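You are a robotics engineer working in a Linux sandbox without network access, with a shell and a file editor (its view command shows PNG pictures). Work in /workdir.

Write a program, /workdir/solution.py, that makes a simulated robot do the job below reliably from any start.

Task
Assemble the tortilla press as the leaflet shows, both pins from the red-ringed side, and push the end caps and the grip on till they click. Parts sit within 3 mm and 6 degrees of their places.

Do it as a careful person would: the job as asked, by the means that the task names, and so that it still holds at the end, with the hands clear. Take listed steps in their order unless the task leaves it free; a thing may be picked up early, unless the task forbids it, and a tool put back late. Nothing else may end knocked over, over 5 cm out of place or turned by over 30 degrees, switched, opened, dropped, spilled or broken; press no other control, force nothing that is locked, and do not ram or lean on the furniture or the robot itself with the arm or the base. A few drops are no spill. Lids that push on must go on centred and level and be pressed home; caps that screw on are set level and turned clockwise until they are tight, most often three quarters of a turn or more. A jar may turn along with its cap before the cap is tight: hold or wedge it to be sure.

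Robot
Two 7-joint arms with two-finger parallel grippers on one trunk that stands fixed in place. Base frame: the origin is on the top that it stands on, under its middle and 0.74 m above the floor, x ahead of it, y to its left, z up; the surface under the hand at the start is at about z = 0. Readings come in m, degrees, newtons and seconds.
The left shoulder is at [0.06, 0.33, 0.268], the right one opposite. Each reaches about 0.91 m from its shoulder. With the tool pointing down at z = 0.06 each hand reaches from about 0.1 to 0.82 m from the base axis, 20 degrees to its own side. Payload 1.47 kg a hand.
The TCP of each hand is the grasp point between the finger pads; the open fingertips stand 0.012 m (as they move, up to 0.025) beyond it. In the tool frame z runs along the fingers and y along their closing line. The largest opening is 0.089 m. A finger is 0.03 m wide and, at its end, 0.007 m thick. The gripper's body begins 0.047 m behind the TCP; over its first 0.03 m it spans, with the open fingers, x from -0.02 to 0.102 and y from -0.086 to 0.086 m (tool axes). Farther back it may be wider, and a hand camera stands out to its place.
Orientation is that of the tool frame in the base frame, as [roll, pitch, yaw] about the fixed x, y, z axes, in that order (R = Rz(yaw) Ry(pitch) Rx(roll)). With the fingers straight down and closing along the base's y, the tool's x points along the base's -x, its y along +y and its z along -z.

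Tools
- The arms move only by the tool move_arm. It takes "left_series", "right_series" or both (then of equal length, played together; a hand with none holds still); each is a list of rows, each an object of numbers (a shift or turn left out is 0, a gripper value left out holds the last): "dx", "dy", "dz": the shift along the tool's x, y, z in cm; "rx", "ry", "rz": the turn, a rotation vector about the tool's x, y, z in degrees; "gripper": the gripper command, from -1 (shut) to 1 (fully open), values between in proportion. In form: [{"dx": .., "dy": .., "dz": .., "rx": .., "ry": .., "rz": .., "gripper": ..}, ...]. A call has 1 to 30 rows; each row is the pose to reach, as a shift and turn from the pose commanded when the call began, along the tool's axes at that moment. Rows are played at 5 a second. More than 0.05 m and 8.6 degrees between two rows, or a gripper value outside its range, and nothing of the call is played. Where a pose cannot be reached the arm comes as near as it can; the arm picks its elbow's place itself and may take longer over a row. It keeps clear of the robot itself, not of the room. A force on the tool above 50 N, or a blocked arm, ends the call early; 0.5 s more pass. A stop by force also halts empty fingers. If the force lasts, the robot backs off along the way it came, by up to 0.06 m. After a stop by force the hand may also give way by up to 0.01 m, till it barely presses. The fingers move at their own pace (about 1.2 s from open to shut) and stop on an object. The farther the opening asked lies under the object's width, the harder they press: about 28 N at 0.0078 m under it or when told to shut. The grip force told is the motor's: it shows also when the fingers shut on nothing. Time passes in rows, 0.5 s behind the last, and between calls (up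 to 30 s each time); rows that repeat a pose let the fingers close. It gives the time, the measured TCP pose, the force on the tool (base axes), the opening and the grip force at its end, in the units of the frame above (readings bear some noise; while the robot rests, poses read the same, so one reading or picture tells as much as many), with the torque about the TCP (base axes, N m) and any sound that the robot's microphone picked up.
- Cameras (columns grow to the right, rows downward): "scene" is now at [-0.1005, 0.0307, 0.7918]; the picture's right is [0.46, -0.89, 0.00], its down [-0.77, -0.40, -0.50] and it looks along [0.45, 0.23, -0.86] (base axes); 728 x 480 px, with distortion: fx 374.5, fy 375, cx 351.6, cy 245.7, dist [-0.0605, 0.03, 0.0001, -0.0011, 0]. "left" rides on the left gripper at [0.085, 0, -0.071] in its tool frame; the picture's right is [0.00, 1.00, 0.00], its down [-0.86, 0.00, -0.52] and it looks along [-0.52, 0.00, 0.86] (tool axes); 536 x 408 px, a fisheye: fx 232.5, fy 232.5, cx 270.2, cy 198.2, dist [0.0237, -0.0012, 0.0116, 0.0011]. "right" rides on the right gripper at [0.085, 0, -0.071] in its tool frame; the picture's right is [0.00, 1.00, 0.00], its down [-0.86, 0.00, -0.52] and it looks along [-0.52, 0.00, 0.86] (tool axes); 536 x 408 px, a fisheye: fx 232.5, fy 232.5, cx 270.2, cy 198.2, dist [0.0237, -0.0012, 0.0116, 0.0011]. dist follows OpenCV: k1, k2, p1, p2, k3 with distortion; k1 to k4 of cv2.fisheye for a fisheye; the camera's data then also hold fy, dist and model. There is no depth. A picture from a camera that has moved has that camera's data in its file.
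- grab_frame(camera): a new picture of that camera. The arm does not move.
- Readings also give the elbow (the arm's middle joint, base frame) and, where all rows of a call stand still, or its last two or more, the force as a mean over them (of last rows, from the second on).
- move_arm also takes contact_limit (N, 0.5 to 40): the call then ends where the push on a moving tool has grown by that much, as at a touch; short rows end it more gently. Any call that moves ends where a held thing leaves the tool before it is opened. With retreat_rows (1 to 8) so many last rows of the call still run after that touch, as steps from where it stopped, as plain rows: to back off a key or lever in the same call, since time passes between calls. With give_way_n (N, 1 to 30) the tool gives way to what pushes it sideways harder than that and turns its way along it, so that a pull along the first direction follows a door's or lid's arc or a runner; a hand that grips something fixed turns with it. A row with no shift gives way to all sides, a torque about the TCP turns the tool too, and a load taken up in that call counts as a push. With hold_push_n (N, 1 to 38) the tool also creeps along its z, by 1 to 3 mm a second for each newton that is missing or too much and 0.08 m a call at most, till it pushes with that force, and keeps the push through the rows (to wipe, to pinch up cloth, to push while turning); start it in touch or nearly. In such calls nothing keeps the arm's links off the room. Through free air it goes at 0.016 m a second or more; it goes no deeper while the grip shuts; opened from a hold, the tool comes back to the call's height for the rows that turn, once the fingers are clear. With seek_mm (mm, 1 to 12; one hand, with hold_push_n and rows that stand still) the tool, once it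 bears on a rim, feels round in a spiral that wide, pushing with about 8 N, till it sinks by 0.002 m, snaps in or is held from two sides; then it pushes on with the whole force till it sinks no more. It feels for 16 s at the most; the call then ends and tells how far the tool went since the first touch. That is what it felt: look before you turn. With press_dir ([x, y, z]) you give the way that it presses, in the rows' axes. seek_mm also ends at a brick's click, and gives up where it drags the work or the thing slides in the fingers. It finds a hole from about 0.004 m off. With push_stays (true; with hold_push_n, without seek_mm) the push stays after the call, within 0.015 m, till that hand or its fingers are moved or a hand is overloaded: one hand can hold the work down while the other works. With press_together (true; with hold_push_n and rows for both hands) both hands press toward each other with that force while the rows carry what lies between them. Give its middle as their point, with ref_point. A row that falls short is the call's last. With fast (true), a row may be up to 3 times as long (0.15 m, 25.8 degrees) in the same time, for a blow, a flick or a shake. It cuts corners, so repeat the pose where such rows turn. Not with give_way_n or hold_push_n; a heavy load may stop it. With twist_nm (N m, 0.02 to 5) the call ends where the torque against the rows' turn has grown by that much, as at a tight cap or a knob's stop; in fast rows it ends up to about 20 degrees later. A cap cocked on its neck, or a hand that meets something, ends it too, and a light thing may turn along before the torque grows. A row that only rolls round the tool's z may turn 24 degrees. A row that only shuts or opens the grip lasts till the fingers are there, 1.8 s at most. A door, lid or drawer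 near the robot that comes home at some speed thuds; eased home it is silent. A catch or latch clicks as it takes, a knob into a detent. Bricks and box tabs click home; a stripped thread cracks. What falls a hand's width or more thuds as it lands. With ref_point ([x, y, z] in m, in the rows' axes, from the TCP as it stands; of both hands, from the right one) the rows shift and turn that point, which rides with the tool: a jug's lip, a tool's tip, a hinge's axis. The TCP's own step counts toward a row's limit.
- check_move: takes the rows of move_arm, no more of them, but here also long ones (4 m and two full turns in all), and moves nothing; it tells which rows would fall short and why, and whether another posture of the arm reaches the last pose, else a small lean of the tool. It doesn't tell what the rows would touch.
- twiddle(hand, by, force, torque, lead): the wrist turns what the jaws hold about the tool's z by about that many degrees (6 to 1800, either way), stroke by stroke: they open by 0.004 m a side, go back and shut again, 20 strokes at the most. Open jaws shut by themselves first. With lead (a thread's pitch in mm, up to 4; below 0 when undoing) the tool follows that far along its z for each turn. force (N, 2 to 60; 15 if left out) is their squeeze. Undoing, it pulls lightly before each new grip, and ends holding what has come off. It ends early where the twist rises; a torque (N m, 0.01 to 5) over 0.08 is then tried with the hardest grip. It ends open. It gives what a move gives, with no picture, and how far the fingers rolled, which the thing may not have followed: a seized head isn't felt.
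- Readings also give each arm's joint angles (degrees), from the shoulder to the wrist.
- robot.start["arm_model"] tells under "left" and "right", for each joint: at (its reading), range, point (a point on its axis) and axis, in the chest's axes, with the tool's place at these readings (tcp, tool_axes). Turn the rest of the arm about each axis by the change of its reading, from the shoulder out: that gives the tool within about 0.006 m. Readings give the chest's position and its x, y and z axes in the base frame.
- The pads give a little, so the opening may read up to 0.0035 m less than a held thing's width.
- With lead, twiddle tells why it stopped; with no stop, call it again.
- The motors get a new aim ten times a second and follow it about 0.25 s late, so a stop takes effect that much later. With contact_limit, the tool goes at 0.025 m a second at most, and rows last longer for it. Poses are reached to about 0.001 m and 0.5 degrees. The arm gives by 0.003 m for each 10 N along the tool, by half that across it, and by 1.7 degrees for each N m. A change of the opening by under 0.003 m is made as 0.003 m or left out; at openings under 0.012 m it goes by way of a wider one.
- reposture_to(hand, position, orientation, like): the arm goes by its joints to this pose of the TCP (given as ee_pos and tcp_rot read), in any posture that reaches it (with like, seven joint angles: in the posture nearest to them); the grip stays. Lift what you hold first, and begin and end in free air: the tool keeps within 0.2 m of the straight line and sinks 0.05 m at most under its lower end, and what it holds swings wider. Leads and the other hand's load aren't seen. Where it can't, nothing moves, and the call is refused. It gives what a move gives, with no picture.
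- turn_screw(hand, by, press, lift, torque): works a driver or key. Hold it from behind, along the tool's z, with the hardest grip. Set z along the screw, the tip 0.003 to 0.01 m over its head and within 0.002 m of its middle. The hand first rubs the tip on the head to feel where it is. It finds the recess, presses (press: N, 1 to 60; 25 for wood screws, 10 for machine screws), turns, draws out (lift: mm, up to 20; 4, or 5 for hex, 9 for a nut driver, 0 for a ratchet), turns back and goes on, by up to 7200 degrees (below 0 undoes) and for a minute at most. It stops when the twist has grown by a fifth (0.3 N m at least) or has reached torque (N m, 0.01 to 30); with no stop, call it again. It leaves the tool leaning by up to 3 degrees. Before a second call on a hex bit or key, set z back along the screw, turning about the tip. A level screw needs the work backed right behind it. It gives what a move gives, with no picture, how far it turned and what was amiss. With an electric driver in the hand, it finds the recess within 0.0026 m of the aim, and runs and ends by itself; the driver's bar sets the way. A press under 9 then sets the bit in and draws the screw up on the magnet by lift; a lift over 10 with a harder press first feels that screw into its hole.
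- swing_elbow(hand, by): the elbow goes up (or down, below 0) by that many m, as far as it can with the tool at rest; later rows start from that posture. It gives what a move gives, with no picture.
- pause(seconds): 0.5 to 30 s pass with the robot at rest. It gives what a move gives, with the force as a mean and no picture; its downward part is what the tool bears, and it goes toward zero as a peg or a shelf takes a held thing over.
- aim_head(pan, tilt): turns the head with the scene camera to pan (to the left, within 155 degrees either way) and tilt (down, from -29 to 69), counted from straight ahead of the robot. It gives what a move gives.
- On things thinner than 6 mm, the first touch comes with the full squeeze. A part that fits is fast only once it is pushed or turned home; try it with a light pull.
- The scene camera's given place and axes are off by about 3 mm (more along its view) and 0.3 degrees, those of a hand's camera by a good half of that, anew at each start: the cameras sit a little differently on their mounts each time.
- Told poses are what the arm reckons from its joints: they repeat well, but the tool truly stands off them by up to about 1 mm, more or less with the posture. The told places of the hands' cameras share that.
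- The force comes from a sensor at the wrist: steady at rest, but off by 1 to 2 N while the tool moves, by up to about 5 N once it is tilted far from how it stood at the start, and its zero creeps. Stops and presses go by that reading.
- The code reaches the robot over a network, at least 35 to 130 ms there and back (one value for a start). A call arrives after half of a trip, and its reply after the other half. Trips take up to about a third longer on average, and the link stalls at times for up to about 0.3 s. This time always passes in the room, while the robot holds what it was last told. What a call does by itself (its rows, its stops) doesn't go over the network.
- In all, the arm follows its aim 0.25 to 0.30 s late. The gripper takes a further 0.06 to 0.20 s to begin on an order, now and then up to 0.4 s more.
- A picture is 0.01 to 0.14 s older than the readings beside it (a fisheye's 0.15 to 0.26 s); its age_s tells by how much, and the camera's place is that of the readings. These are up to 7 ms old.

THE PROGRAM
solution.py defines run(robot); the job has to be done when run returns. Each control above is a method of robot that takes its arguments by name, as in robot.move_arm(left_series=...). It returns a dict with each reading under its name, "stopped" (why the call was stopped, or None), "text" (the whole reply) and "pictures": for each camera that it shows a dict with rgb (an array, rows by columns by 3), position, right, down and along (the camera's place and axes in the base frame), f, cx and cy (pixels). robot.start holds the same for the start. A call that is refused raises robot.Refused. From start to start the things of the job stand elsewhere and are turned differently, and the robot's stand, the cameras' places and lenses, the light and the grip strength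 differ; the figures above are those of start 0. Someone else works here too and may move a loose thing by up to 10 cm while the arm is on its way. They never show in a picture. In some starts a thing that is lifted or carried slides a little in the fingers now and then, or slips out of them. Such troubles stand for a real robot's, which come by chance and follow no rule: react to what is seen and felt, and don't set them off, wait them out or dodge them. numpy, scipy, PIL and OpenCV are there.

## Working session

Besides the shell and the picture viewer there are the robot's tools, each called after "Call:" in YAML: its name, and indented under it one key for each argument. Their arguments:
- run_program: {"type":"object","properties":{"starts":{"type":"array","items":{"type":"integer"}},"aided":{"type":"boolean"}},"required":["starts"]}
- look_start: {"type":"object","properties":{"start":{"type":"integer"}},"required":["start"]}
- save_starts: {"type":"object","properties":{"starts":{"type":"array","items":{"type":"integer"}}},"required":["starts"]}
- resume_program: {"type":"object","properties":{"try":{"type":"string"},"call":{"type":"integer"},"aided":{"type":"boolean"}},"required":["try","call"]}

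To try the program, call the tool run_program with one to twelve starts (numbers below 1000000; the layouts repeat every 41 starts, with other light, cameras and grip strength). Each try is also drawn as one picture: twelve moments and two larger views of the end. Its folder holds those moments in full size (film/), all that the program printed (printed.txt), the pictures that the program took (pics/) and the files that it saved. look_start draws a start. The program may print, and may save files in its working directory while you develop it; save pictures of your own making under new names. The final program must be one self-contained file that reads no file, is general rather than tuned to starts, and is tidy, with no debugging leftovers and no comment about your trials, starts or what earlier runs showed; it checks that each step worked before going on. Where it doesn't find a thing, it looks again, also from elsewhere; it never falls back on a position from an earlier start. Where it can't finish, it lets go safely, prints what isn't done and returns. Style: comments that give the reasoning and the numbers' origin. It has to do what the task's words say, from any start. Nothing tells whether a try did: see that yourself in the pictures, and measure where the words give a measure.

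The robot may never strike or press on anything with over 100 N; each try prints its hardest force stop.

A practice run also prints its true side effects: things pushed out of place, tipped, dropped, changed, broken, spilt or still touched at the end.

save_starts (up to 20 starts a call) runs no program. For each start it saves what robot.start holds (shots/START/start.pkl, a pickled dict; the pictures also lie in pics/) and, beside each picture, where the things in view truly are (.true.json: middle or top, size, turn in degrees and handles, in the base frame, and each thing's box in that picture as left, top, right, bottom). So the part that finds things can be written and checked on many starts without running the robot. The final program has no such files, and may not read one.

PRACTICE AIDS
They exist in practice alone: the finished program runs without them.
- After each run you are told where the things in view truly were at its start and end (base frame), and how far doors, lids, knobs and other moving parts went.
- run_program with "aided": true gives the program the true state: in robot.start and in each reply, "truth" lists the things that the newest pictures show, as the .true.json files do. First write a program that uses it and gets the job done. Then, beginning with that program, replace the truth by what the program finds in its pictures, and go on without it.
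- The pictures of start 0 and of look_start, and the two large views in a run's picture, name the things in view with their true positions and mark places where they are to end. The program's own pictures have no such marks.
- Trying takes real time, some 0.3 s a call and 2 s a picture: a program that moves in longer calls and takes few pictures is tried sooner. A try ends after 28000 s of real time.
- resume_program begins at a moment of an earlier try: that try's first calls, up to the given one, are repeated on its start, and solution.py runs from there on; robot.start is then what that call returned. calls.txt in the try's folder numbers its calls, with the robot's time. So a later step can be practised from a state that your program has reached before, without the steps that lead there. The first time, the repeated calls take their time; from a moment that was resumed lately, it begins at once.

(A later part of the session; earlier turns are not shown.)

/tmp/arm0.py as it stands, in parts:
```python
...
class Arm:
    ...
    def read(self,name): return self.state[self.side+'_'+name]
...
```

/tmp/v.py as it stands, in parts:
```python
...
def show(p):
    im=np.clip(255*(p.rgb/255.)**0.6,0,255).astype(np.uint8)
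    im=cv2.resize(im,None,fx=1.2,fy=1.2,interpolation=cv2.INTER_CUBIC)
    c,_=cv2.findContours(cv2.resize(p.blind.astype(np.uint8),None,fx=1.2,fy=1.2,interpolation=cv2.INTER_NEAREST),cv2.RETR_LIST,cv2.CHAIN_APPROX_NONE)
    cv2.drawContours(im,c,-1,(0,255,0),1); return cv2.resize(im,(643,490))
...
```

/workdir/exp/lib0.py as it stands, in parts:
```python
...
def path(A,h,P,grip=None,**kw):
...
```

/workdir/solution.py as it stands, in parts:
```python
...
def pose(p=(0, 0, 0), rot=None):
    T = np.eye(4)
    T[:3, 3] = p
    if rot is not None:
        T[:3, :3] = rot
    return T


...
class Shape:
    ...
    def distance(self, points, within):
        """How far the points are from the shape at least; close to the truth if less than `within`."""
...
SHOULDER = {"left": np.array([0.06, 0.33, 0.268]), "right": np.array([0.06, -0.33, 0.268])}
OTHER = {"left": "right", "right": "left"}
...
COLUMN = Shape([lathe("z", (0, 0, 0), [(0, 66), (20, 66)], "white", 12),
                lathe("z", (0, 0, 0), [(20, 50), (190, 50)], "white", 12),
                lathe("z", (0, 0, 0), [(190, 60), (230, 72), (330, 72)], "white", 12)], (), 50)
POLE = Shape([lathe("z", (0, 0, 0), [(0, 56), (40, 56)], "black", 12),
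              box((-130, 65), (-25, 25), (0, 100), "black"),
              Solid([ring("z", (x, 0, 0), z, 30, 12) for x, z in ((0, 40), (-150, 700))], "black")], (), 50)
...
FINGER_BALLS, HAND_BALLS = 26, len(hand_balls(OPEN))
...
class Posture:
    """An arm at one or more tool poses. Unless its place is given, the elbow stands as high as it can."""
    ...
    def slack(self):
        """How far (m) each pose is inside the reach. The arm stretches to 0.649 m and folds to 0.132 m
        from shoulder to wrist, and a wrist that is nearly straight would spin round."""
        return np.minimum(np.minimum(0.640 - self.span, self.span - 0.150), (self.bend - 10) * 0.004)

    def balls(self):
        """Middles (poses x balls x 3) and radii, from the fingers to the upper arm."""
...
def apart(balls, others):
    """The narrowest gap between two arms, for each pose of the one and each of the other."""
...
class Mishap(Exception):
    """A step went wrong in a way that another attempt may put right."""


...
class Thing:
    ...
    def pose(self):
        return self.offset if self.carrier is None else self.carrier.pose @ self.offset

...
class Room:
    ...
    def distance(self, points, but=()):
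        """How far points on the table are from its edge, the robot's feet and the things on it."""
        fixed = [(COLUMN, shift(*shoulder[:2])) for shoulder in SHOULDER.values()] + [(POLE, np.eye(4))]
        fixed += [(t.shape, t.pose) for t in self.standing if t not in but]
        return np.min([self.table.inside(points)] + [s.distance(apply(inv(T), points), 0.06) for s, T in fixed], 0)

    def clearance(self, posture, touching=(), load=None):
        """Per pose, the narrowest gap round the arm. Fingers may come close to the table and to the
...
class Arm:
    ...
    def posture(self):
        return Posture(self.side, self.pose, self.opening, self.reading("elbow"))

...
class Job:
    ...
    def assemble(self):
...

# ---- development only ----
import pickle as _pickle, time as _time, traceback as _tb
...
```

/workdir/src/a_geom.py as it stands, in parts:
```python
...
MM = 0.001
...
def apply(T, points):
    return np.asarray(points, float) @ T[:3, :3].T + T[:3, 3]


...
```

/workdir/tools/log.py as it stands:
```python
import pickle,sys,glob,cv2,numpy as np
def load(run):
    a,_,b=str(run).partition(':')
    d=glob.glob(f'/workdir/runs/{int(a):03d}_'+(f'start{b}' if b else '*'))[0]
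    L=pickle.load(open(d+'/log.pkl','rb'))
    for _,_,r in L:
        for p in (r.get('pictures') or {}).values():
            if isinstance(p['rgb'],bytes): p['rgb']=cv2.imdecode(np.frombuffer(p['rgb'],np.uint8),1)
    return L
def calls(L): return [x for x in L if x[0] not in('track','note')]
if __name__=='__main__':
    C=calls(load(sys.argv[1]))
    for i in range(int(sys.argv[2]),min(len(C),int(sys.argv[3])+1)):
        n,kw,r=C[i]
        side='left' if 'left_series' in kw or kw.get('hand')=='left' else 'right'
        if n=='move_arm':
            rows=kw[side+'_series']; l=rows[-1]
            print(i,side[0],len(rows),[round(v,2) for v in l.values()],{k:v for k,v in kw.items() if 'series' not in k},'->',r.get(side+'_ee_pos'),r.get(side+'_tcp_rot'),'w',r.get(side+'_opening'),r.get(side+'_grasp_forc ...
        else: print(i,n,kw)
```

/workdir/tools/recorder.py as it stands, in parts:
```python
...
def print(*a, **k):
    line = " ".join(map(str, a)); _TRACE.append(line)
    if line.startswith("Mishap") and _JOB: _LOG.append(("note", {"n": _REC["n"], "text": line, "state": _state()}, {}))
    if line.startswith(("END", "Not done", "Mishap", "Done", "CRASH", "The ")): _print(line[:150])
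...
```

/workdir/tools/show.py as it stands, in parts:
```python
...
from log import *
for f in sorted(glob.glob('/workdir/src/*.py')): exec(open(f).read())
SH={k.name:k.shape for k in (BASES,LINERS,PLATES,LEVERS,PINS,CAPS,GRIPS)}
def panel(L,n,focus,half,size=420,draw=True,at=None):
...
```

```bash
cd /workdir; export OMP_NUM_THREADS=1 OPENBLAS_NUM_THREADS=1; cat > tools/held.py <<'E'
"""held.py RUN: estimate vs truth for held things"""
import sys,glob; sys.path.insert(0,'/workdir/tools')
from show import *
NAME={'pin':'press pin','cap':'end cap','grip':'lever grip','lever':'press lever','plate':'pressing plate','liner':'press liner','base':'tortilla press base'}
CEN={'pin':(-21.5,0,0),'cap':(-9,0,0),'grip':(-37.4,0,0),'lever':(0,-113,0),'plate':(0,-20,13),'liner':(16.5,0,11),'base':(0,0,36)}
def truth_of(r,name,near):
    T=r.get('truth'); T=T['things'] if isinstance(T,dict) else T
    c=[t for t in T or [] if t['name']==NAME[name]]
    return min(c,key=lambda t:np.linalg.norm(np.array(t['centre'])-near)) if c else None
if __name__=='__main__':
  for d in sorted(glob.glob(f'/workdir/runs/{int(sys.argv[1]):03d}_*')):
    st=d.split('start')[-1]; L=load(f'{sys.argv[1]}:{st}'); C=calls(L); last=None
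    for x in L:
        if x[0]=='track' and x[1]['held']:
            t=x[1]; n=t['name']; c=np.array(CEN[n])*MM
            tr=truth_of(C[t['n']][2],n,apply(t['after'],c))
            if tr is None: continue
            e0,e1=[(np.array(tr['centre'])-apply(t[k],c))@t[k][:3,:3]*1000 for k in ('before','after')]
            if np.abs(np.r_[e0,e1]).max()>float(sys.argv[2]) or tr['tilt'] not in (0,90):
                pitch=Rotation.from_matrix(t['after'][:3,:3]).as_euler('xyz',True)
                print(st,t['n'],n,t['ok'],np.round(t['scores'],2),'true-before',e0.round(1),'true-after',e1.round(1),'tilt',tr['tilt'],'est',pitch[:2].round(1))
E
python3 tools/held.py 17 1.6
```

```text
0 23 liner True [0.98 0.98] true-before [-1.8 -1.1 -0.6] true-after [-2.  -1.1 -0.7] tilt 1 est [ 0.1 -0.1]
0 55 plate True [0.92 0.92] true-before [-1.1 -0.6 -4.4] true-after [-1.  -0.2  0.1] tilt 2 est [-0.8  0.4]
0 68 plate True [0.92 0.92] true-before [-0.1 -1.2  0.2] true-after [-0.1 -1.2  0.3] tilt 1 est [0.1 0.3]
0 107 cap True [1. 1.] true-before [ 0.3 -0.3  0.7] true-after [ 0.3 -0.3  1. ] tilt 87 est [ 0.1 -0. ]
0 109 cap True [1. 1.] true-before [-0.  -0.1  1.2] true-after [-0.  -0.1  1.3] tilt 87 est [ 0.1 -0.1]
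0 178 cap False [0.34 0.35] true-before [-2.5 -0.4  0.7] true-after [-2.5 -0.4  0.7] tilt 91 est [ 0.1 -0.1]
0 181 cap False [0.34 0.35] true-before [-2.5 -1.2  0.6] true-after [-2.5 -1.2  0.6] tilt 91 est [ 0.1 -0.1]
0 184 cap False [0.34 0.36] true-before [-2.4 -0.5  0.6] true-after [-2.4 -0.5  0.6] tilt 91 est [-0.1 -0.1]
0 201 cap True [1. 1.] true-before [-1.  -1.   1.2] true-after [-0.7 -1.   0.7] tilt 86 est [0.1 0.3]
0 203 cap True [1. 1.] true-before [-0.3 -0.8  0.8] true-after [-0.2 -0.8  0.7] tilt 87 est [-0.2  0. ]
0 228 grip True [0.88 0.92] true-before [-0.8  1.1  0.2] true-after [-0.5  1.1 -0. ] tilt 89 est [-0.2 -0.4]
0 230 grip True [0.92 0.94] true-before [0.  1.2 0.1] true-after [0.2 1.3 0.2] tilt 89 est [0.2 0.1]
0 237 grip True [0.87 0.87] true-before [-0.6  1.5  0.1] true-after [-0.5  1.6  0.2] tilt 88 est [-0.1  0.4]
2 20 liner True [0.96 0.96] true-before [-0.7 -0.3 -0.8] true-after [-0.7 -0.2 -0.9] tilt 1 est [-0.2  0. ]
2 46 plate True [0.85 0.85] true-before [-0.4  0.9 -1.8] true-after [-0.4  1.  -0.8] tilt 0 est [-0.2  0.2]
2 70 pin True [0.78 0.8 ] true-before [ 0.5  0.3 -0.2] true-after [ 0.6  0.4 -0.1] tilt 91 est [0.1 0. ]
3 32 plate True [0.84 0.84] true-before [-1.1  1.2 -1.4] true-after [-1.1  0.5 -0.5] tilt 1 est [-0.1  0.4]
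3 62 pin True [0.93 0.95] true-before [ 0.9 -0.1 -0.3] true-after [ 0.8 -0.5 -0.1] tilt 89 est [0.2 0.1]
3 64 pin True [0.92 0.93] true-before [0.3 0.2 0.8] true-after [0.2 0.2 0.9] tilt 89 est [-0.3  0.1]
3 70 pin True [0.9  0.92] true-before [-0.1 -0.5  0.5] true-after [-0.1 -0.5  0.6] tilt 89 est [0.2 0.3]
3 85 pin True [0.87 0.89] true-before [ 2.2  0.4 -3.1] true-after [ 2.   0.2 -2.9] tilt 96 est [0.5 0.1]
3 87 pin True [0.84 0.86] true-before [ 2.2  0.  -2.8] true-after [ 2.1  0.  -2.5] tilt 96 est [0. 0.]
3 91 pin True [0.88 0.9 ] true-before [ 1.4  0.3 -2.7] true-after [ 1.3  0.3 -2.7] tilt 96 est [-0.  0.]
3 93 pin True [0.86 0.88] true-before [ 1.7 -0.5 -2.4] true-after [ 1.6 -0.5 -2.2] tilt 96 est [ 0.  -0.1]
3 97 pin True [0.88 0.89] true-before [ 1.2  0.1 -2.8] true-after [ 1.1  0.1 -2.8] tilt 96 est [-0.2 -0.1]
3 108 pin True [0.85 0.88] true-before [ 3.   0.  -3.2] true-after [ 3.   0.1 -3. ] tilt 96 est [0.2 0.1]
3 110 pin True [0.82 0.86] true-before [ 1.8 -0.2 -3.4] true-after [ 1.7 -0.1 -3.3] tilt 96 est [ 0.2 -0. ]
3 114 pin True [0.86 0.88] true-before [ 2.5  0.3 -2.9] true-after [ 2.5  0.3 -2.9] tilt 96 est [-0.3 -0.1]
3 116 pin True [0.82 0.84] true-before [ 3.2  0.1 -2.7] true-after [ 3.1  0.1 -2.6] tilt 96 est [-0.3 -0.2]
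3 120 pin True [0.84 0.87] true-before [ 2.7  0.4 -3.3] true-after [ 2.6  0.4 -3.2] tilt 96 est [ 0.3 -0.1]
3 131 pin True [0.88 0.9 ] true-before [ 1.4  0.7 -3.4] true-after [ 1.2  0.4 -3.2] tilt 96 est [-0.1 -0.3]
3 133 pin True [0.84 0.88] true-before [ 1.  -0.  -2.6] true-after [ 0.9  0.  -2.4] tilt 95 est [-0.   0.1]
3 137 pin True [0.89 0.9 ] true-before [ 1.6 -0.1 -2.3] true-after [ 1.5 -0.1 -2.3] tilt 96 est [ 0.1 -0.2]
3 139 pin True [0.87 0.89] true-before [ 1.   0.2 -2. ] true-after [ 0.9  0.2 -1.9] tilt 95 est [0.2 0.1]
3 143 pin True [0.88 0.89] true-before [ 1.   0.2 -2.3] true-after [ 0.9  0.2 -2.2] tilt 96 est [-0.1 -0.2]
4 17 liner False [0.35 0.41] true-before [  0.9  -2.  -20.2] true-after [  0.9  -2.  -20.2] tilt 12 est [0.  0.1]
4 20 liner False [0.33 0.42] true-before [  0.7  -1.1 -20.4] true-after [  0.7  -1.1 -20.4] tilt 12 est [ 0. -0.]
4 42 liner True [0.89 0.96] true-before [-1.3 -0.6 -3.8] true-after [-1.3 -0.8 -0.2] tilt 3 est [-0.1 -2.1]
5 18 liner True [0.96 0.96] true-before [-0.5  0.1  0.1] true-after [-0.7  0.1 -1.3] tilt 1 est [-0.3  0.6]
5 34 plate True [0.83 0.83] true-before [-0.2  1.7 -0.1] true-after [-0.3  1.4  0.9] tilt 1 est [-0.3  0.2]
5 52 pin True [0.84 0.91] true-before [0.4 1.3 0.4] true-after [-0.8  1.6  1.8] tilt 90 est [-0.3 -0.1]
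5 54 pin True [0.86 0.89] true-before [-0.2  0.9  1.5] true-after [-0.4  1.   1.7] tilt 90 est [ 0.4 -0.3]
5 73 cap True [0.98 1.  ] true-before [-0.5  0.7  0.3] true-after [-0.4  0.7  0.4] tilt 87 est [0.3 0.1]
5 75 cap True [0.99 1.  ] true-before [-0.6  0.1  0.6] true-after [-0.6  0.1  0.7] tilt 87 est [ 0.1 -0.3]
5 136 cap True [0.97 0.98] true-before [-0.8 -0.2  1.2] true-after [-0.8 -0.1  1.3] tilt 89 est [0.1 0.3]
5 138 cap True [0.96 0.97] true-before [-0.7  0.5  1.3] true-after [-0.7  0.5  1.4] tilt 89 est [-0.3 -0.2]
5 164 grip True [0.94 0.98] true-before [-0.8  0.4  0.2] true-after [-0.2  0.4  0. ] tilt 89 est [ 0.2 -0.2]
5 166 grip True [0.98 1.  ] true-before [0.2 0.1 0.1] true-after [0.4 0.1 0.3] tilt 89 est [0.1 0.4]
5 173 grip True [0.99 1.  ] true-before [-0.1  0.6  0.3] true-after [-0.   0.6  0.4] tilt 88 est [-0.2  0.6]
7 16 liner True [0.94 0.96] true-before [1.7 0.2 0.9] true-after [ 1.4 -0.1 -0. ] tilt 1 est [-0.3  0.2]
7 31 plate True [0.91 0.91] true-before [ 1.3 -0.8 -0.7] true-after [ 1.5 -0.7  0.5] tilt 1 est [-0.5  0. ]
7 87 cap True [1. 1.] true-before [1.  0.7 0.4] true-after [1.  0.7 0.6] tilt 87 est [0.1 0.2]
7 89 cap True [1. 1.] true-before [1.2 0.7 0.9] true-after [1.3 0.7 1. ] tilt 87 est [0.  0.1]
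7 116 lever True [0.59 0.55] true-before [ 1.2 -0.7  0.7] true-after [ 1.2 -0.9  2.1] tilt 90 est [0.5 0. ]
7 132 pin True [0.77 0.81] true-before [ 1.7  0.1 -0.5] true-after [ 1.7 -0.1 -0. ] tilt 90 est [0.1 0.1]
7 145 pin True [0.75 0.76] true-before [ 1.5 -0.4  0.1] true-after [ 1.5 -0.4  0.2] tilt 91 est [-0.2  0.1]
7 152 pin True [0.77 0.77] true-before [ 1.3 -0.3  0. ] true-after [ 1.3 -0.3  0. ] tilt 91 est [-0.1  0.3]
7 159 pin True [0.76 0.76] true-before [ 1.8 -0.3  1. ] true-after [ 1.7 -0.3  1. ] tilt 91 est [0.3 0. ]
```

```bash
cd /workdir && for s in 2 6; do echo "== $s"; grep -m2 -B7 "didn't get" runs/017_start$s/trace.txt | cut -c1-260 | tail -12; done; echo == 7; grep -m2 -B6 "Mishap" runs/017_start7/trace.txt | cut -c1-260; grep -m1 -A6 "pick lever" runs/017_start7/trace.txt | cut -c1-200;  grep  -B4 "pick lever" runs/017_start7/trace.txt | cut -c1-200; echo == 3; sed -n '/pick pin/,$p' runs/017_start3/trace.txt | grep -v track | cut -c1-160 | head -24
```

```text
== 2
   seated pin True (-0.7 -0.3 -0.4 | 0.0 0.0 0.5)
#75 t=124.3 inspect cap
   #78 search cap(201.0 -352.0 10.0 | 0.0 0.0 121.4)
   #80 t=135.1 l lim=None F=[-0.1, 0.3, 0.2] w=0.0888 left hand out of reach, approached as far as the arm can=row 6 (row 6: the arm would meet the robot's body; short by 0.012 m and 9.0 degrees)
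Mishap: the left hand didn't get where it should
#80 t=135.1 recover 
#83 t=138.3 inspect cap
   #86 search cap(209.5 -366.7 10.0 | 0.0 0.0 -58.9)
   hole 0.67449385
#89 t=146.2 pick cap left lean 0 at (209.8 -364.3 10.0 | 0.0 0.0 -59.2)
   #91 t=149.8 l lim=None F=[0.1, 0.2, -0.3] w=0.0344 left hand out of reach, approached as far as the arm can=row 6 (row 6: the arm would meet the other arm; short by 0.016 m and 1.0 degrees)
Mishap: the left hand didn't get where it should
== 6
#14 t=27.0 find base
   #14 search base MISSING
   #15 t=28.8 l lim=None F=[0.2, -0.4, 0.1] w=0.0889 left hand out of reach, approached as far as the arm can=row 4 (row 4: the arm would meet the other arm; short by 0.008 m and 1.0 degrees)
Mishap: the left hand didn't get where it should
#15 t=28.8 recover 
#16 t=29.6 present right
   #19 track liner held True 0.98/0.98 n=102 d=(0.1 -0.1 0.0 | -0.0 0.1 -0.0)
   #19 track base False 0.02/1.00 n=1 d=(0.0 0.0 0.0 | 0.0 0.0 0.0)
#19 t=32.8 find base
   #19 search base MISSING
   #20 t=35.1 l lim=None F=[0.4, 0.0, -0.1] w=0.0889 left hand out of reach, approached as far as the arm can=row 7 (row 7: the arm would meet the other arm; short by 0.036 m and 0.0 degrees)
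Mishap: the left hand didn't get where it should
== 7
#38 t=63.6 make_reachable 
   #41 track base True 0.64/0.64/0.61 n=179 d=(-1.1 0.2 -0.4 | 0.0 0.0 0.0)
   #42 t=81.7 l lim=6 F=[-0.2, 0.0, 0.2] w=0.0614 
   #50 track base False 0.24/0.34 n=332 d=(0.0 0.0 0.0 | 0.0 0.0 0.0)
#50 t=101.7 find base
   #50 search base(288.9 146.8 0.0 | 0.0 0.0 -89.2)
Mishap: the base wasn't where it had been
--
#130 t=247.8 present left
   #132 track pin held True 0.77/0.81 n=104 d=(0.0 0.1 -0.6 | -0.0 0.3 -0.1)
   #132 track base False 0.47/0.47 n=515 d=(0.0 0.0 0.0 | 0.0 0.0 0.0)
#132 t=250.1 find base
   #132 search base MISSING
   #133 t=255.0 r lim=None F=[0.0, -0.5, 0.1] w=0.089 right hand out of reach, approached as far as the arm can=row 17 (row 17: the arm would meet the other arm; short by 0.022 m and 0.0 degrees)
Mishap: the right hand didn't get where it should
#105 t=201.8 pick lever left lean 0 at (227.5 620.4 8.0 | 0.0 0.0 85.6)
   #107 track lever True 0.74/0.74 n=177 d=(-0.8 1.2 0.0 | 0.0 0.0 -0.4)
   #108 t=211.7 l lim=6 F=[-0.3, -0.2, 0.4] w=0.0256 
#111 t=215.3 present left
   #114 track lever held True 0.51/0.40 n=112 d=(-0.0 0.2 -0.3 | 0.3 0.0 -0.2)
   #114 track base True 0.69/0.70/0.76 n=188 d=(-1.2 0.0 0.1 | 0.0 0.0 0.2)
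   #115 t=224.8 l lim=5 F=[-0.2, 0.0, -0.8] w=0.0122 
   #98 t=187.2 r lim=4 F=[-0.5, -0.4, 0.2] w=0.089 
   #99 t=192.8 r lim=None F=[-0.8, -0.4, 2.7] w=0.0813 heard=snap
#103 t=197.7 inspect lever
   #105 search lever(227.5 620.4 8.0 | 0.0 0.0 85.6)
#105 t=201.8 pick lever left lean 0 at (227.5 620.4 8.0 | 0.0 0.0 85.6)
== 3
#52 t=113.7 pick pin right lean 12 at (383.4 -630.9 19.5 | 0.0 0.0 -77.4)
   #55 t=121.2 r lim=6 F=[0.4, -0.3, 0.3] w=0.0336 
#58 t=124.9 present right
   swing {'hand': 'right', 'by': 0.04321715517630842} [40.6, -35.9, 22.0, 164.9, 17.5, 62.3, 4.0]
   #63 t=140.0 r lim=5 F=[0.6, -0.5, 0.5] w=0.0196 
#64 t=140.0 find base
   #64 search base MISSING
Mishap: the left arm has no free way
#64 t=140.0 recover 
#66 t=143.6 present right
   #69 t=148.5 r lim=5 F=[0.7, -0.5, 0.6] w=0.0196 
#70 t=148.5 find base
   #70 search base MISSING
Mishap: the left arm has no free way
#70 t=148.5 recover 
#72 t=152.1 lay right
   #75 t=158.2 r lim=4 F=[0.6, 0.0, 1.5] w=0.0196 TOUCH
   lowered to -1.9
#77 t=160.9 pick pin right lean 12 at (141.0 -92.5 11.0 | 0.0 0.0 -90.0)
   #80 t=165.2 r lim=6 F=[0.4, -0.2, 0.9] w=0.0331 
#83 t=168.9 present right
   #86 t=174.9 r lim=5 F=[0.2, -0.2, 0.4] w=0.0192 
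#87 t=174.9 find base
   #87 search base MISSING
```

```bash
cd /workdir && export OMP_NUM_THREADS=1 OPENBLAS_NUM_THREADS=1; cat > tools/replay.py <<'E'
"""Replays a run's calls to its own solution.py (or the current src). Stops at the k-th Mishap made; gives the frames."""
import sys,glob; sys.path.insert(0,'/workdir/tools')
from log import *
class Stop(BaseException): pass
class Fake:
    class Refused(Exception): pass
    def __init__(s,C,upto): s.C,s.k,s.start,s.upto=C,0,C[0][2],upto
    def __getattr__(s,name):
        def call(**kw):
            s.k+=1
            if s.k>=len(s.C) or s.k>s.upto: raise Stop('end')
            if s.C[s.k][0]!=name: raise Stop(f'diverged at {s.k}: {name} vs {s.C[s.k][0]}')
            if 'refused' in s.C[s.k][2]: raise s.Refused(s.C[s.k][2]['refused'])
            return s.C[s.k][2]
        return call
def replay(run,mishap=None,upto=10**9,current=False,nth=1):
    a,b=run.split(':'); ns={'__name__':'sol'}
    src=''.join(open(f).read() for f in sorted(glob.glob('/workdir/src/*.py'))) if current else open(f'/workdir/runs/{int(a):03d}_start{b}/solution.py').read().split('# ---- development only')[0]
    exec(compile(src,'sol','exec'),ns); ns['print']=lambda *a,**k:None
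    count=[0]
    def init(self,text):
        Exception.__init__(self,text)
        if mishap and mishap in text:
            count[0]+=1
            if count[0]==nth: raise Stop(text)
    ns['Mishap'].__init__=init
    robot=Fake(calls(load(run)),upto); job=ns['Job'](robot); frames={}
    try: job.assemble()
    except Stop as e:
        print('stopped at call',robot.k,e); tb=e.__traceback__
        while tb: frames[tb.tb_frame.f_code.co_name]=dict(tb.tb_frame.f_locals); tb=tb.tb_next
    np.set_printoptions(precision=3,suppress=True,linewidth=200)
    return ns,job,frames
E
cat > /tmp/a.py <<'E'
import sys; sys.path.insert(0,'/workdir/tools')
from replay import *
for run in ('17:1','17:3','17:4','16:10'):
    ns,job,F=replay(run,'no free way'); globals().update({k:v for k,v in ns.items() if k[0]!='_' and k not in('run','print')})
    r=F['route']; arm=r['self']; print(run,list(F),arm.side,'avoid',r['avoid'],'a',r['a'],'b',r['b'])
    way=[arm.pose,r['goal']]; P=Posture(arm.side,way,r['opening'])
    print(' clear',job.room.clearance(P,load=arm.load),'apart',apart(P.balls(),arm.other.posture.balls())[:,0],'slack',P.slack(),'other at',arm.other.pose[:3,3])
E
python3 /tmp/a.py
cat > /tmp/b.py <<'E'
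import sys; sys.path.insert(0,'/workdir/tools')
from show import *
import glob
np.set_printoptions(precision=3,suppress=True,linewidth=200)
for d in sorted(glob.glob('/workdir/runs/01[5-9]_*')):
    run=d.split('/')[-1].replace('_start',':'); C=calls(load(run)); seen=set()
    for i,(n,kw,r) in enumerate(C):
        m=[(k,v) for k,v in r.items() if 'out of reach' in k]
        if m:
            side=m[0][0].split()[0]; P={}
            for s in SHOULDER:
                T=pose(r[s+'_ee_pos'],Rotation.from_euler('xyz',r[s+'_tcp_rot'],True).as_matrix()); P[s]=Posture(s,T,r[s+'_opening'],r[s+'_elbow'])
            (a,ra),(b,rb)=P[side].balls(),P[OTHER[side]].balls()
            D=np.linalg.norm(a[0][:,None]-b[0][None],axis=-1)-ra[:,None]-rb; ij=np.unravel_index(D.argmin(),D.shape)
            col=COLUMN.distance(a[0]-SHOULDER[OTHER[side]]*(1,1,0),1)-ra; pol=POLE.distance(a[0],1)-ra; own=(COLUMN.distance(a[0]-SHOULDER[side]*(1,1,0),1)-ra)[:HAND_BALLS]
            key=(m[0][1][-70:-30],round(D.min(),2))
            if key in seen: continue
            seen.add(key)
            print(run,i,side,str(m[0][1])[-75:],'| arms %.3f'%D.min(),ij,'col %.3f'%col.min(),col.argmin(),'pole %.3f'%pol.min(),'own %.3f'%own.min(),r[side+'_ee_pos'])
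print(FINGER_BALLS,HAND_BALLS)
E
python3 /tmp/b.py
```

```text
stopped at call 6 the left arm has no free way
17:1 ['replay', 'assemble', 'attempt', 'survey', 'fill_in', 'view', 'go', 'route', 'init'] left avoid False a [   0.494  -35.513    0.258 -144.478    0.013   -0.091] b [   0.431 -132.777    0.2   -137.223    0.      -0.   ]
 clear [0.035 0.021] apart [0.338 0.292] slack [0.16  0.191] other at [ 0.47  -0.466  0.287]
stopped at call 64 the left arm has no free way
17:3 ['replay', 'assemble', 'attempt', 'slide_in', 'present', 'align', 'measure_base', 'find', 'view', 'go', 'route', 'init'] left avoid True a [  0.26 -30.     0.16 -90.    -0.    -0.  ] b [   0.535  -62.737    0.2   -117.263    0.      -0.   ]
 clear [0.082 0.062] apart [ 0.165 -0.017] slack [0.081 0.147] other at [ 0.149 -0.135  0.06 ]
stopped at call 38 the right arm has no free way
17:4 ['replay', 'assemble', 'attempt', 'lay_in', 'present', 'align', 'measure_base', 'find', 'view', 'go', 'route', 'init'] right avoid True a [ 0.36 15.    0.28 90.    0.   -0.  ] b [ 0.602 69.301  0.2   80.699  0.    -0.   ]
 clear [0.116 0.033] apart [ 0.23  -0.029] slack [0.234 0.084] other at [0.276 0.132 0.114]
stopped at call 70 the right arm has no free way
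16:10 ['replay', 'assemble', 'attempt', 'slide_in', 'fetch', 'inspect', 'view', 'go', 'step_aside', 'route', 'init'] right avoid True a [ 0.466 72.789  0.104 49.846 12.204 -0.128] b [  0.26  120.      0.28   34.371   0.     -0.   ]
 clear [0.031 0.018] apart [0.06  0.297] slack [0.181 0.168] other at [0.37  0.265 0.111]
015:22 267 left (row 7: the arm would meet the other arm; short by 0.006 m and 0.0 degrees) | arms 0.006 (np.int64(34), np.int64(45)) col 0.033 23 pole 0.115 own 0.407 [0.1945, -0.2506, 0.0696]
017:2 80 left w 6: the arm would meet the robot's body; short by 0.012 m and 9.0 degrees) | arms 0.019 (np.int64(32), np.int64(45)) col 0.021 30 pole 0.148 own 0.439 [0.2033, -0.2329, 0.0684]
017:2 91 left (row 6: the arm would meet the other arm; short by 0.016 m and 1.0 degrees) | arms 0.029 (np.int64(28), np.int64(45)) col 0.051 28 pole 0.139 own 0.413 [0.1843, -0.2003, 0.1144]
017:2 95 left (row 1: the arm would meet the other arm; short by 0.031 m and 2.0 degrees) | arms 0.029 (np.int64(28), np.int64(45)) col 0.052 28 pole 0.139 own 0.412 [0.1844, -0.2003, 0.1146]
017:2 99 left  (row 1: the arm would meet the other arm; short by 0.03 m and 2.0 degrees) | arms 0.029 (np.int64(28), np.int64(45)) col 0.052 28 pole 0.140 own 0.413 [0.1852, -0.2008, 0.1148]
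017:6 15 left (row 4: the arm would meet the other arm; short by 0.008 m and 1.0 degrees) | arms -0.006 (np.int64(25), np.int64(35)) col 0.173 30 pole 0.176 own 0.417 [0.3456, -0.1654, 0.2754]
017:6 20 left (row 7: the arm would meet the other arm; short by 0.036 m and 0.0 degrees) | arms -0.014 (np.int64(29), np.int64(35)) col 0.090 30 pole 0.163 own 0.379 [0.2748, -0.1632, 0.2272]
017:7 133 right row 17: the arm would meet the other arm; short by 0.022 m and 0.0 degrees) | arms -0.026 (np.int64(32), np.int64(36)) col 0.168 23 pole 0.143 own 0.313 [0.2492, 0.0648, 0.2006]
017:7 139 right (row 7: the arm would meet the other arm; short by 0.018 m and 1.0 degrees) | arms -0.024 (np.int64(35), np.int64(38)) col 0.142 23 pole 0.130 own 0.326 [0.234, 0.0862, 0.1879]
26 36
```

```bash
cd /workdir && export OMP_NUM_THREADS=1 OPENBLAS_NUM_THREADS=1; grep "track base" runs/017_start3/trace.txt | sed -n 5,10p; grep "track base" runs/017_start4/trace.txt | head -4; grep "search\|pick" runs/017_start6/trace.txt | head -3 | cut -c1-300;  cat > /tmp/a.py <<'E'
import sys; sys.path.insert(0,'/workdir/tools')
from show import *
ims=[]
for run,n,f,h in (('17:6',19,'x',230),('17:3',64,'x',230),('17:4',17,'x',230),('17:7',107,'lever',200),('17:7',50,'x',230),('17:0',178,'cap',70)):
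    ims.append(panel(load(run),n,f,h))
cv2.imwrite('/tmp/show.png',np.vstack([np.hstack(ims[:3]),np.hstack(ims[3:])])[...,::-1])
E
python3 /tmp/a.py
```

```text
   #34 track base True 0.88/0.88/0.88 n=149 d=(-0.2 -0.2 -0.2 | 0.0 0.0 -0.0)
   #39 track base True 0.84/0.84/0.92 n=283 d=(0.4 -0.4 -0.6 | 0.0 0.0 -0.1)
   #41 track base True 0.78/0.78/0.82 n=214 d=(-0.8 0.3 -0.0 | 0.0 0.0 -0.1)
   #50 track base True 0.59/0.60/0.90 n=202 d=(0.3 0.5 0.4 | 0.0 0.0 -0.1)
   #62 track base True 0.54/0.61/0.39 n=100 d=(-0.2 -1.9 0.1 | 0.0 0.0 -0.1)
   #64 track base False 0.47/0.47 n=310 d=(0.0 0.0 0.0 | 0.0 0.0 0.0)
   #38 track base False 0.27/0.38 n=66 d=(0.0 0.0 0.0 | 0.0 0.0 0.0)
   #54 track base False 0.27/0.38 n=67 d=(0.0 0.0 0.0 | 0.0 0.0 0.0)
   #57 track base False 0.25/0.34 n=65 d=(0.0 0.0 0.0 | 0.0 0.0 0.0)
   #87 track base False 0.24/0.43 n=68 d=(0.0 0.0 0.0 | 0.0 0.0 0.0)
   #6 search base(277.8 -261.3 0.0 | 0.0 0.0 -89.5); liner(277.4 -460.5 0.0 | 0.0 0.0 174.8); plate(209.8 -66.7 0.0 | 0.0 0.0 179.2); lever(413.8 93.7 8.0 | 0.0 0.0 -93.2); grip(428.4 200.1 11.0 | 0.0 0.0 25.2); pin(315.5 -619.6 19.5 | 0.0 0.0 -95.0); pin(374.7 -625.9 19.5 | 0.0 0.0 -94.9); cap(82.8
#6 t=4.7 pick liner right lean 24 at (277.4 -460.5 0.0 | 0.0 0.0 174.8)
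   #14 search base MISSING
```

View /tmp/show.png

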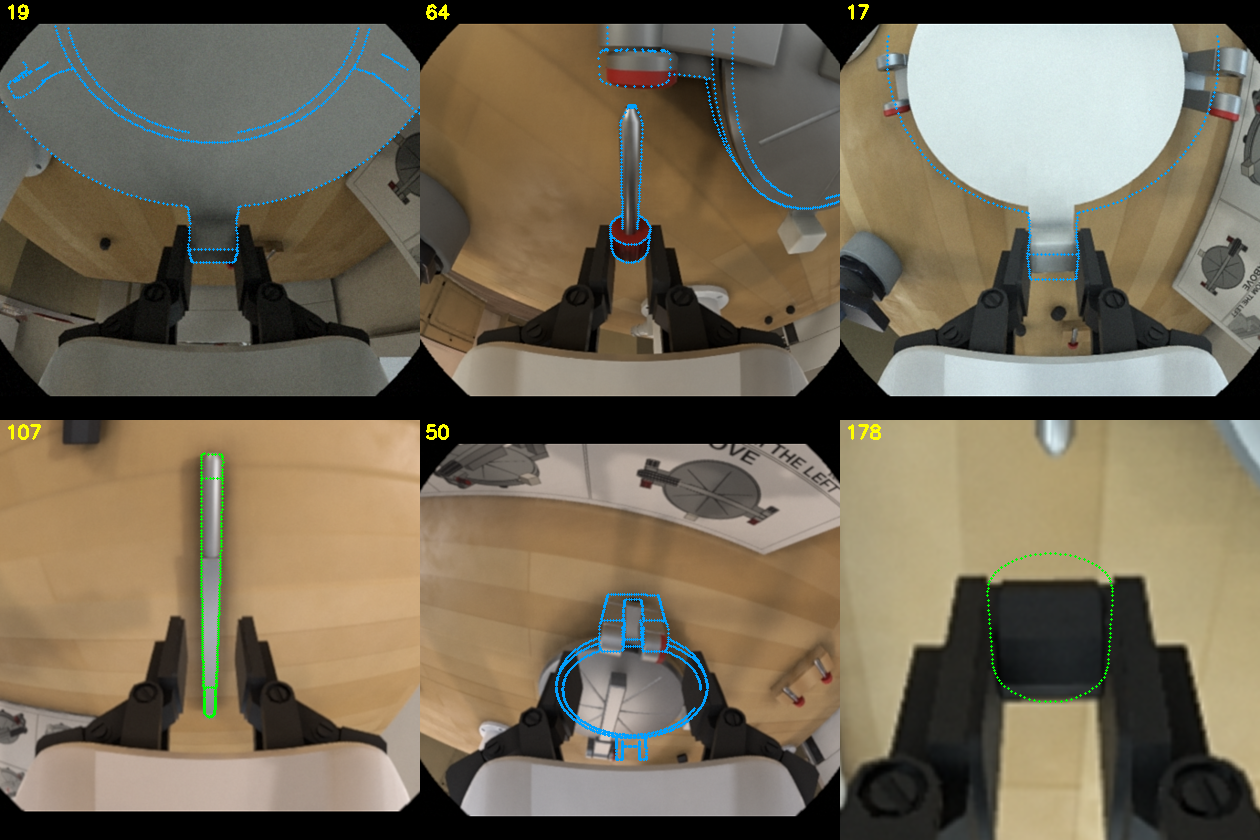

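```bash
cd /workdir && export OMP_NUM_THREADS=1 OPENBLAS_NUM_THREADS=1; grep -B9 -m1 "cap doesn't" runs/017_start0/trace.txt | cut -c1-140 | head -3;  awk '/inspect cap/{c++} c==2' runs/017_start0/trace.txt | head -8 | cut -c1-140; echo; grep -v "track base\|search base\|find base\|recover" runs/017_start4/trace.txt | cut -c1-130 | sed -n 2,42p; python3 - <<'E'
import sys; sys.path.insert(0,'tools')
from log import *
for s in range(8):
    C=calls(load(f'17:{s}'))
    print(s,max(max(r.get('left_grasp_force',0),r.get('right_grasp_force',0)) for _,_,r in C),end='; ')
E
```

```text
   #162 search cap(192.6 -46.6 10.0 | 0.0 0.0 21.8)
   hole 0.020001829
   hole 0.18209845
#158 t=270.8 inspect cap
   #160 search cap(189.1 -57.2 10.0 | 0.0 0.0 -67.9)
   #162 search cap(192.6 -46.6 10.0 | 0.0 0.0 21.8)
   hole 0.020001829
   hole 0.18209845
#166 t=283.7 pick cap left lean 0 at (174.8 -53.7 10.0 | 0.0 0.0 -159.5)
   #170 track cap True 0.56/0.73 n=37 d=(-4.2 1.6 0.0 | 0.0 0.0 -1.1)
   #172 track cap True 0.69/0.68 n=38 d=(3.5 -0.1 0.0 | 0.0 0.0 0.3)

   #10 track liner True 0.98/0.98 n=185 d=(2.5 1.0 0.0 | 0.0 0.0 -0.2)
   #11 t=27.0 l lim=6 F=[-0.1, 0.0, 0.3] w=0.04 
#14 t=30.6 present left
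   swing {'hand': 'left', 'by': 0.0512794492364933} [18.4, -26.8, 26.0, 160.6, 16.2, 45.1, 122.5]
   #17 track liner held False 0.35/0.41 n=151 d=(0.0 0.0 0.0 | 0.0 0.0 0.0)
Mishap: the liner doesn't sit in the fingers as it should
#18 t=36.6 present left
   #20 track liner held False 0.33/0.42 n=152 d=(0.0 0.0 0.0 | 0.0 0.0 0.0)
Mishap: the liner doesn't sit in the fingers as it should
#21 t=38.7 lay left
Mishap: the liner slipped out of the fingers
#25 t=48.8 inspect liner
   #27 search liner(356.8 12.9 0.0 | 0.0 0.0 147.9)
   #30 search liner(355.8 12.5 0.0 | 0.0 0.0 147.6)
#30 t=55.3 pick liner left lean 0 at (355.8 12.5 0.0 | 0.0 0.0 147.6)
   #32 track liner True 0.99/0.99 n=184 d=(-0.2 -0.2 0.0 | 0.0 0.0 -0.0)
   #33 t=63.1 l lim=6 F=[-0.1, 0.1, 0.4] w=0.0396 
#36 t=66.8 present left
   #38 track liner held True 0.97/0.96 n=137 d=(-0.3 -0.3 0.9 | 0.0 0.6 0.1)
Mishap: the right arm has no free way
#39 t=72.8 lay left
   #42 track liner held True 0.89/0.96 n=144 d=(0.4 0.2 -4.1 | 0.0 -2.0 -0.1)
   #43 t=85.8 l lim=4 F=[-0.5, 0.0, 1.3] w=0.026 TOUCH
   lowered to 0.8
#45 t=88.4 pick liner left lean 0 at (180.7 53.0 0.0 | 0.0 0.0 0.0)
   #47 track liner True 0.97/0.97 n=183 d=(-0.8 0.6 0.0 | 0.0 0.0 -0.1)
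   #48 t=92.7 l lim=6 F=[0.0, 0.1, 0.5] w=0.04 
#51 t=96.4 present left
   #54 track liner held True 0.96/0.96 n=138 d=(0.0 -0.2 0.5 | 0.0 0.2 0.0)
Mishap: the right arm has no free way
#55 t=106.6 present left
   #57 track liner held True 0.96/0.96 n=138 d=(0.1 -0.0 0.0 | 0.0 0.1 0.0)
Mishap: the right arm has no free way
#58 t=109.0 lay left
   #61 track liner held True 0.95/0.96 n=138 d=(0.0 0.0 -0.0 | -0.0 0.0 -0.0)
   #62 t=121.8 l lim=4 F=[-0.2, 0.1, 1.6] w=0.026 TOUCH
   lowered to 0.7
#64 t=124.5 pick liner left lean 0 at (180.7 53.0 0.0 | 0.0 0.0 0.0)
   #66 track liner True 0.98/0.98 n=184 d=(-0.2 -0.1 0.0 | 0.0 0.0 -0.1)
   #67 t=129.0 l lim=6 F=[-0.2, 0.1, 0.5] w=0.04 
#70 t=132.6 present left
0 28.7; 1 0.2; 2 28.6; 3 28.4; 4 28.6; 5 26.6; 6 28.4; 7 26.5; 
```

```bash
cd /workdir && export OMP_NUM_THREADS=1 OPENBLAS_NUM_THREADS=1; cat > tools/moves.py <<'E'
"""things whose true place changed while no hand was within 6 cm"""
import sys,glob; sys.path.insert(0,'/workdir/tools')
from log import *
for d in sorted(glob.glob(f'/workdir/runs/{int(sys.argv[1]):03d}_*')):
    st=d.split('start')[-1]; C=calls(load(f'{sys.argv[1]}:{st}')); last={}
    for i,(n,kw,r) in enumerate(C):
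        T=r.get('truth'); T=T['things'] if isinstance(T,dict) else T
        if not T or not (r.get('pictures')): continue
        for t in T:
            if t['name'] in ('press pin','end cap'): continue
            c=np.array(t['centre']); k=t['name']
            if k in last and np.linalg.norm(c-last[k][1])>0.012 and abs(c[2]-last[k][1][2])<0.003 and (k=='tortilla press base' or c[2]<0.02):
                print(st,k,'calls',last[k][0],i,last[k][1],c,last[k][2],t.get('yaw'))
            last[k]=(i,c,t.get('yaw'))
E
python3 tools/moves.py 17; python3 tools/log.py 17:4 14 25 | cut -c1-230; python3 - <<'E'
import sys; sys.path.insert(0,'/workdir/tools')
from show import *
ims=[]
for run,n,f,h in (('17:5',73,'cap',45),('17:0',172,'cap',35),('17:5',164,'grip',110)):
    ims.append(panel(load(run),n,f,h,draw=False)); ims[-1]=(255*(ims[-1]/255.)**0.5).astype(np.uint8)
cv2.imwrite('/tmp/show.png',np.hstack(ims)[...,::-1])
import json
for t in json.load(open('shots/0/pics/000_scene.true.json'))['things']: print(t['name'],t['size'],t['tilt'],t['foot_top_z'])
E
```

```text
3 tortilla press base calls 41 50 [ 0.308 -0.265  0.036] [ 0.307 -0.147  0.036] -91.0 -136.0
4 tortilla press base calls 20 27 [0.269 0.233 0.036] [0.298 0.23  0.036] -88.0 -85.0
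4 press liner calls 66 76 [0.196 0.052 0.011] [0.227 0.008 0.011] 0.0 49.0
7 tortilla press base calls 41 50 [0.296 0.242 0.036] [0.288 0.145 0.036] -92.0 -89.0
14 l 4 [0.0, 0.0, -4.5, 0.0, 0.0, 0.0] {} -> [0.203, 0.04, 0.0745] [-179.8, 0.3, -0.2] w 0.026 27.8 F [-0.1, 0.1, -0.7] 30.6   
15 l 14 [7.24, -9.13, -4.0, -0.0, 0.0, -92.61] {} -> [0.2761, 0.1306, 0.1151] [180.0, -0.1, 92.2] w 0.0268 27.7 F [-0.2, -0.2, -0.6] 34.1   
16 swing_elbow {'hand': 'left', 'by': 0.0512794492364933}
17 grab_frame {'camera': 'left'}
18 r 1 [0.0, 0.0, 0.0, 0.0, 0.0, 0.0, 1.0] {} -> [0.4905, 0.0128, 0.2874] [-179.9, 0.0, 179.9] w 0.0888 0.0 F [-0.2, 0.3, 0.1] 36.6   
19 l 2 [-0.02, -0.02, -0.09, 0.01, -0.13, -0.22] {} -> [0.2762, 0.1308, 0.1156] [180.0, 0.1, 92.7] w 0.0268 28.3 F [-0.1, 0.0, -0.6] 37.7   
20 grab_frame {'camera': 'left'}
21 r 1 [0.0, 0.0, 0.0, 0.0, 0.0, 0.0, 1.0] {} -> [0.4905, 0.0128, 0.2875] [-179.9, 0.0, 179.9] w 0.0888 0.0 F [-0.3, 0.1, 0.0] 38.7   
22 l 30 [-6.32, 0.34, 2.88, -0.01, 0.04, -139.0] {} -> [0.2824, 0.0681, 0.0869] [179.6, -0.2, -128.5] w 0.02 28.1 F [0.0, 0.0, -0.7] 45.5   
23 l 1 [0.0, 0.0, 0.0, 0.0, 0.0, 0.0, -0.21] {} -> [0.2824, 0.0681, 0.0866] [179.7, -0.2, -128.5] w 0.0352 0.1 F [-0.2, 0.0, 0.3] 46.7   
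24 l 3 [-0.0, 0.0, -3.34, 0.0, 0.0, 0.0] {} -> [0.2826, 0.0677, 0.1206] [179.9, -0.2, -128.5] w 0.0352 0.0 F [-0.2, 0.0, 0.1] 48.0   
25 r 1 [0.0, 0.0, 0.0, 0.0, 0.0, 0.0, 1.0] {} -> [0.4905, 0.0128, 0.2875] [-179.9, 0.0, 179.9] w 0.0888 0.0 F [-0.1, 0.1, 0.2] 48.8   
tortilla press base [0.176, 0.251, 0.072] 0 [0.0, 0.072]
press liner [0.192, 0.159, 0.022] 0 [0.0, 0.022]
pressing plate [0.168, 0.208, 0.026] 0 [0.0, 0.026]
press lever [0.012, 0.016, 0.242] 90 [0.0, 0.016]
press pin [0.02, 0.02, 0.077] 90 [0.008, 0.032]
press pin [0.02, 0.02, 0.077] 90 [0.008, 0.032]
lever grip [0.023, 0.023, 0.075] 89 [-0.001, 0.023]
end cap [0.021, 0.021, 0.018] 87 [-0.001, 0.021]
end cap [0.021, 0.021, 0.018] 87 [-0.001, 0.021]
pin rest [0.05, 0.1, 0.022] 0 [0.0, 0.022]
leaflet [0.42, 0.193, 0.265] 0 [0.0, 0.265]
```

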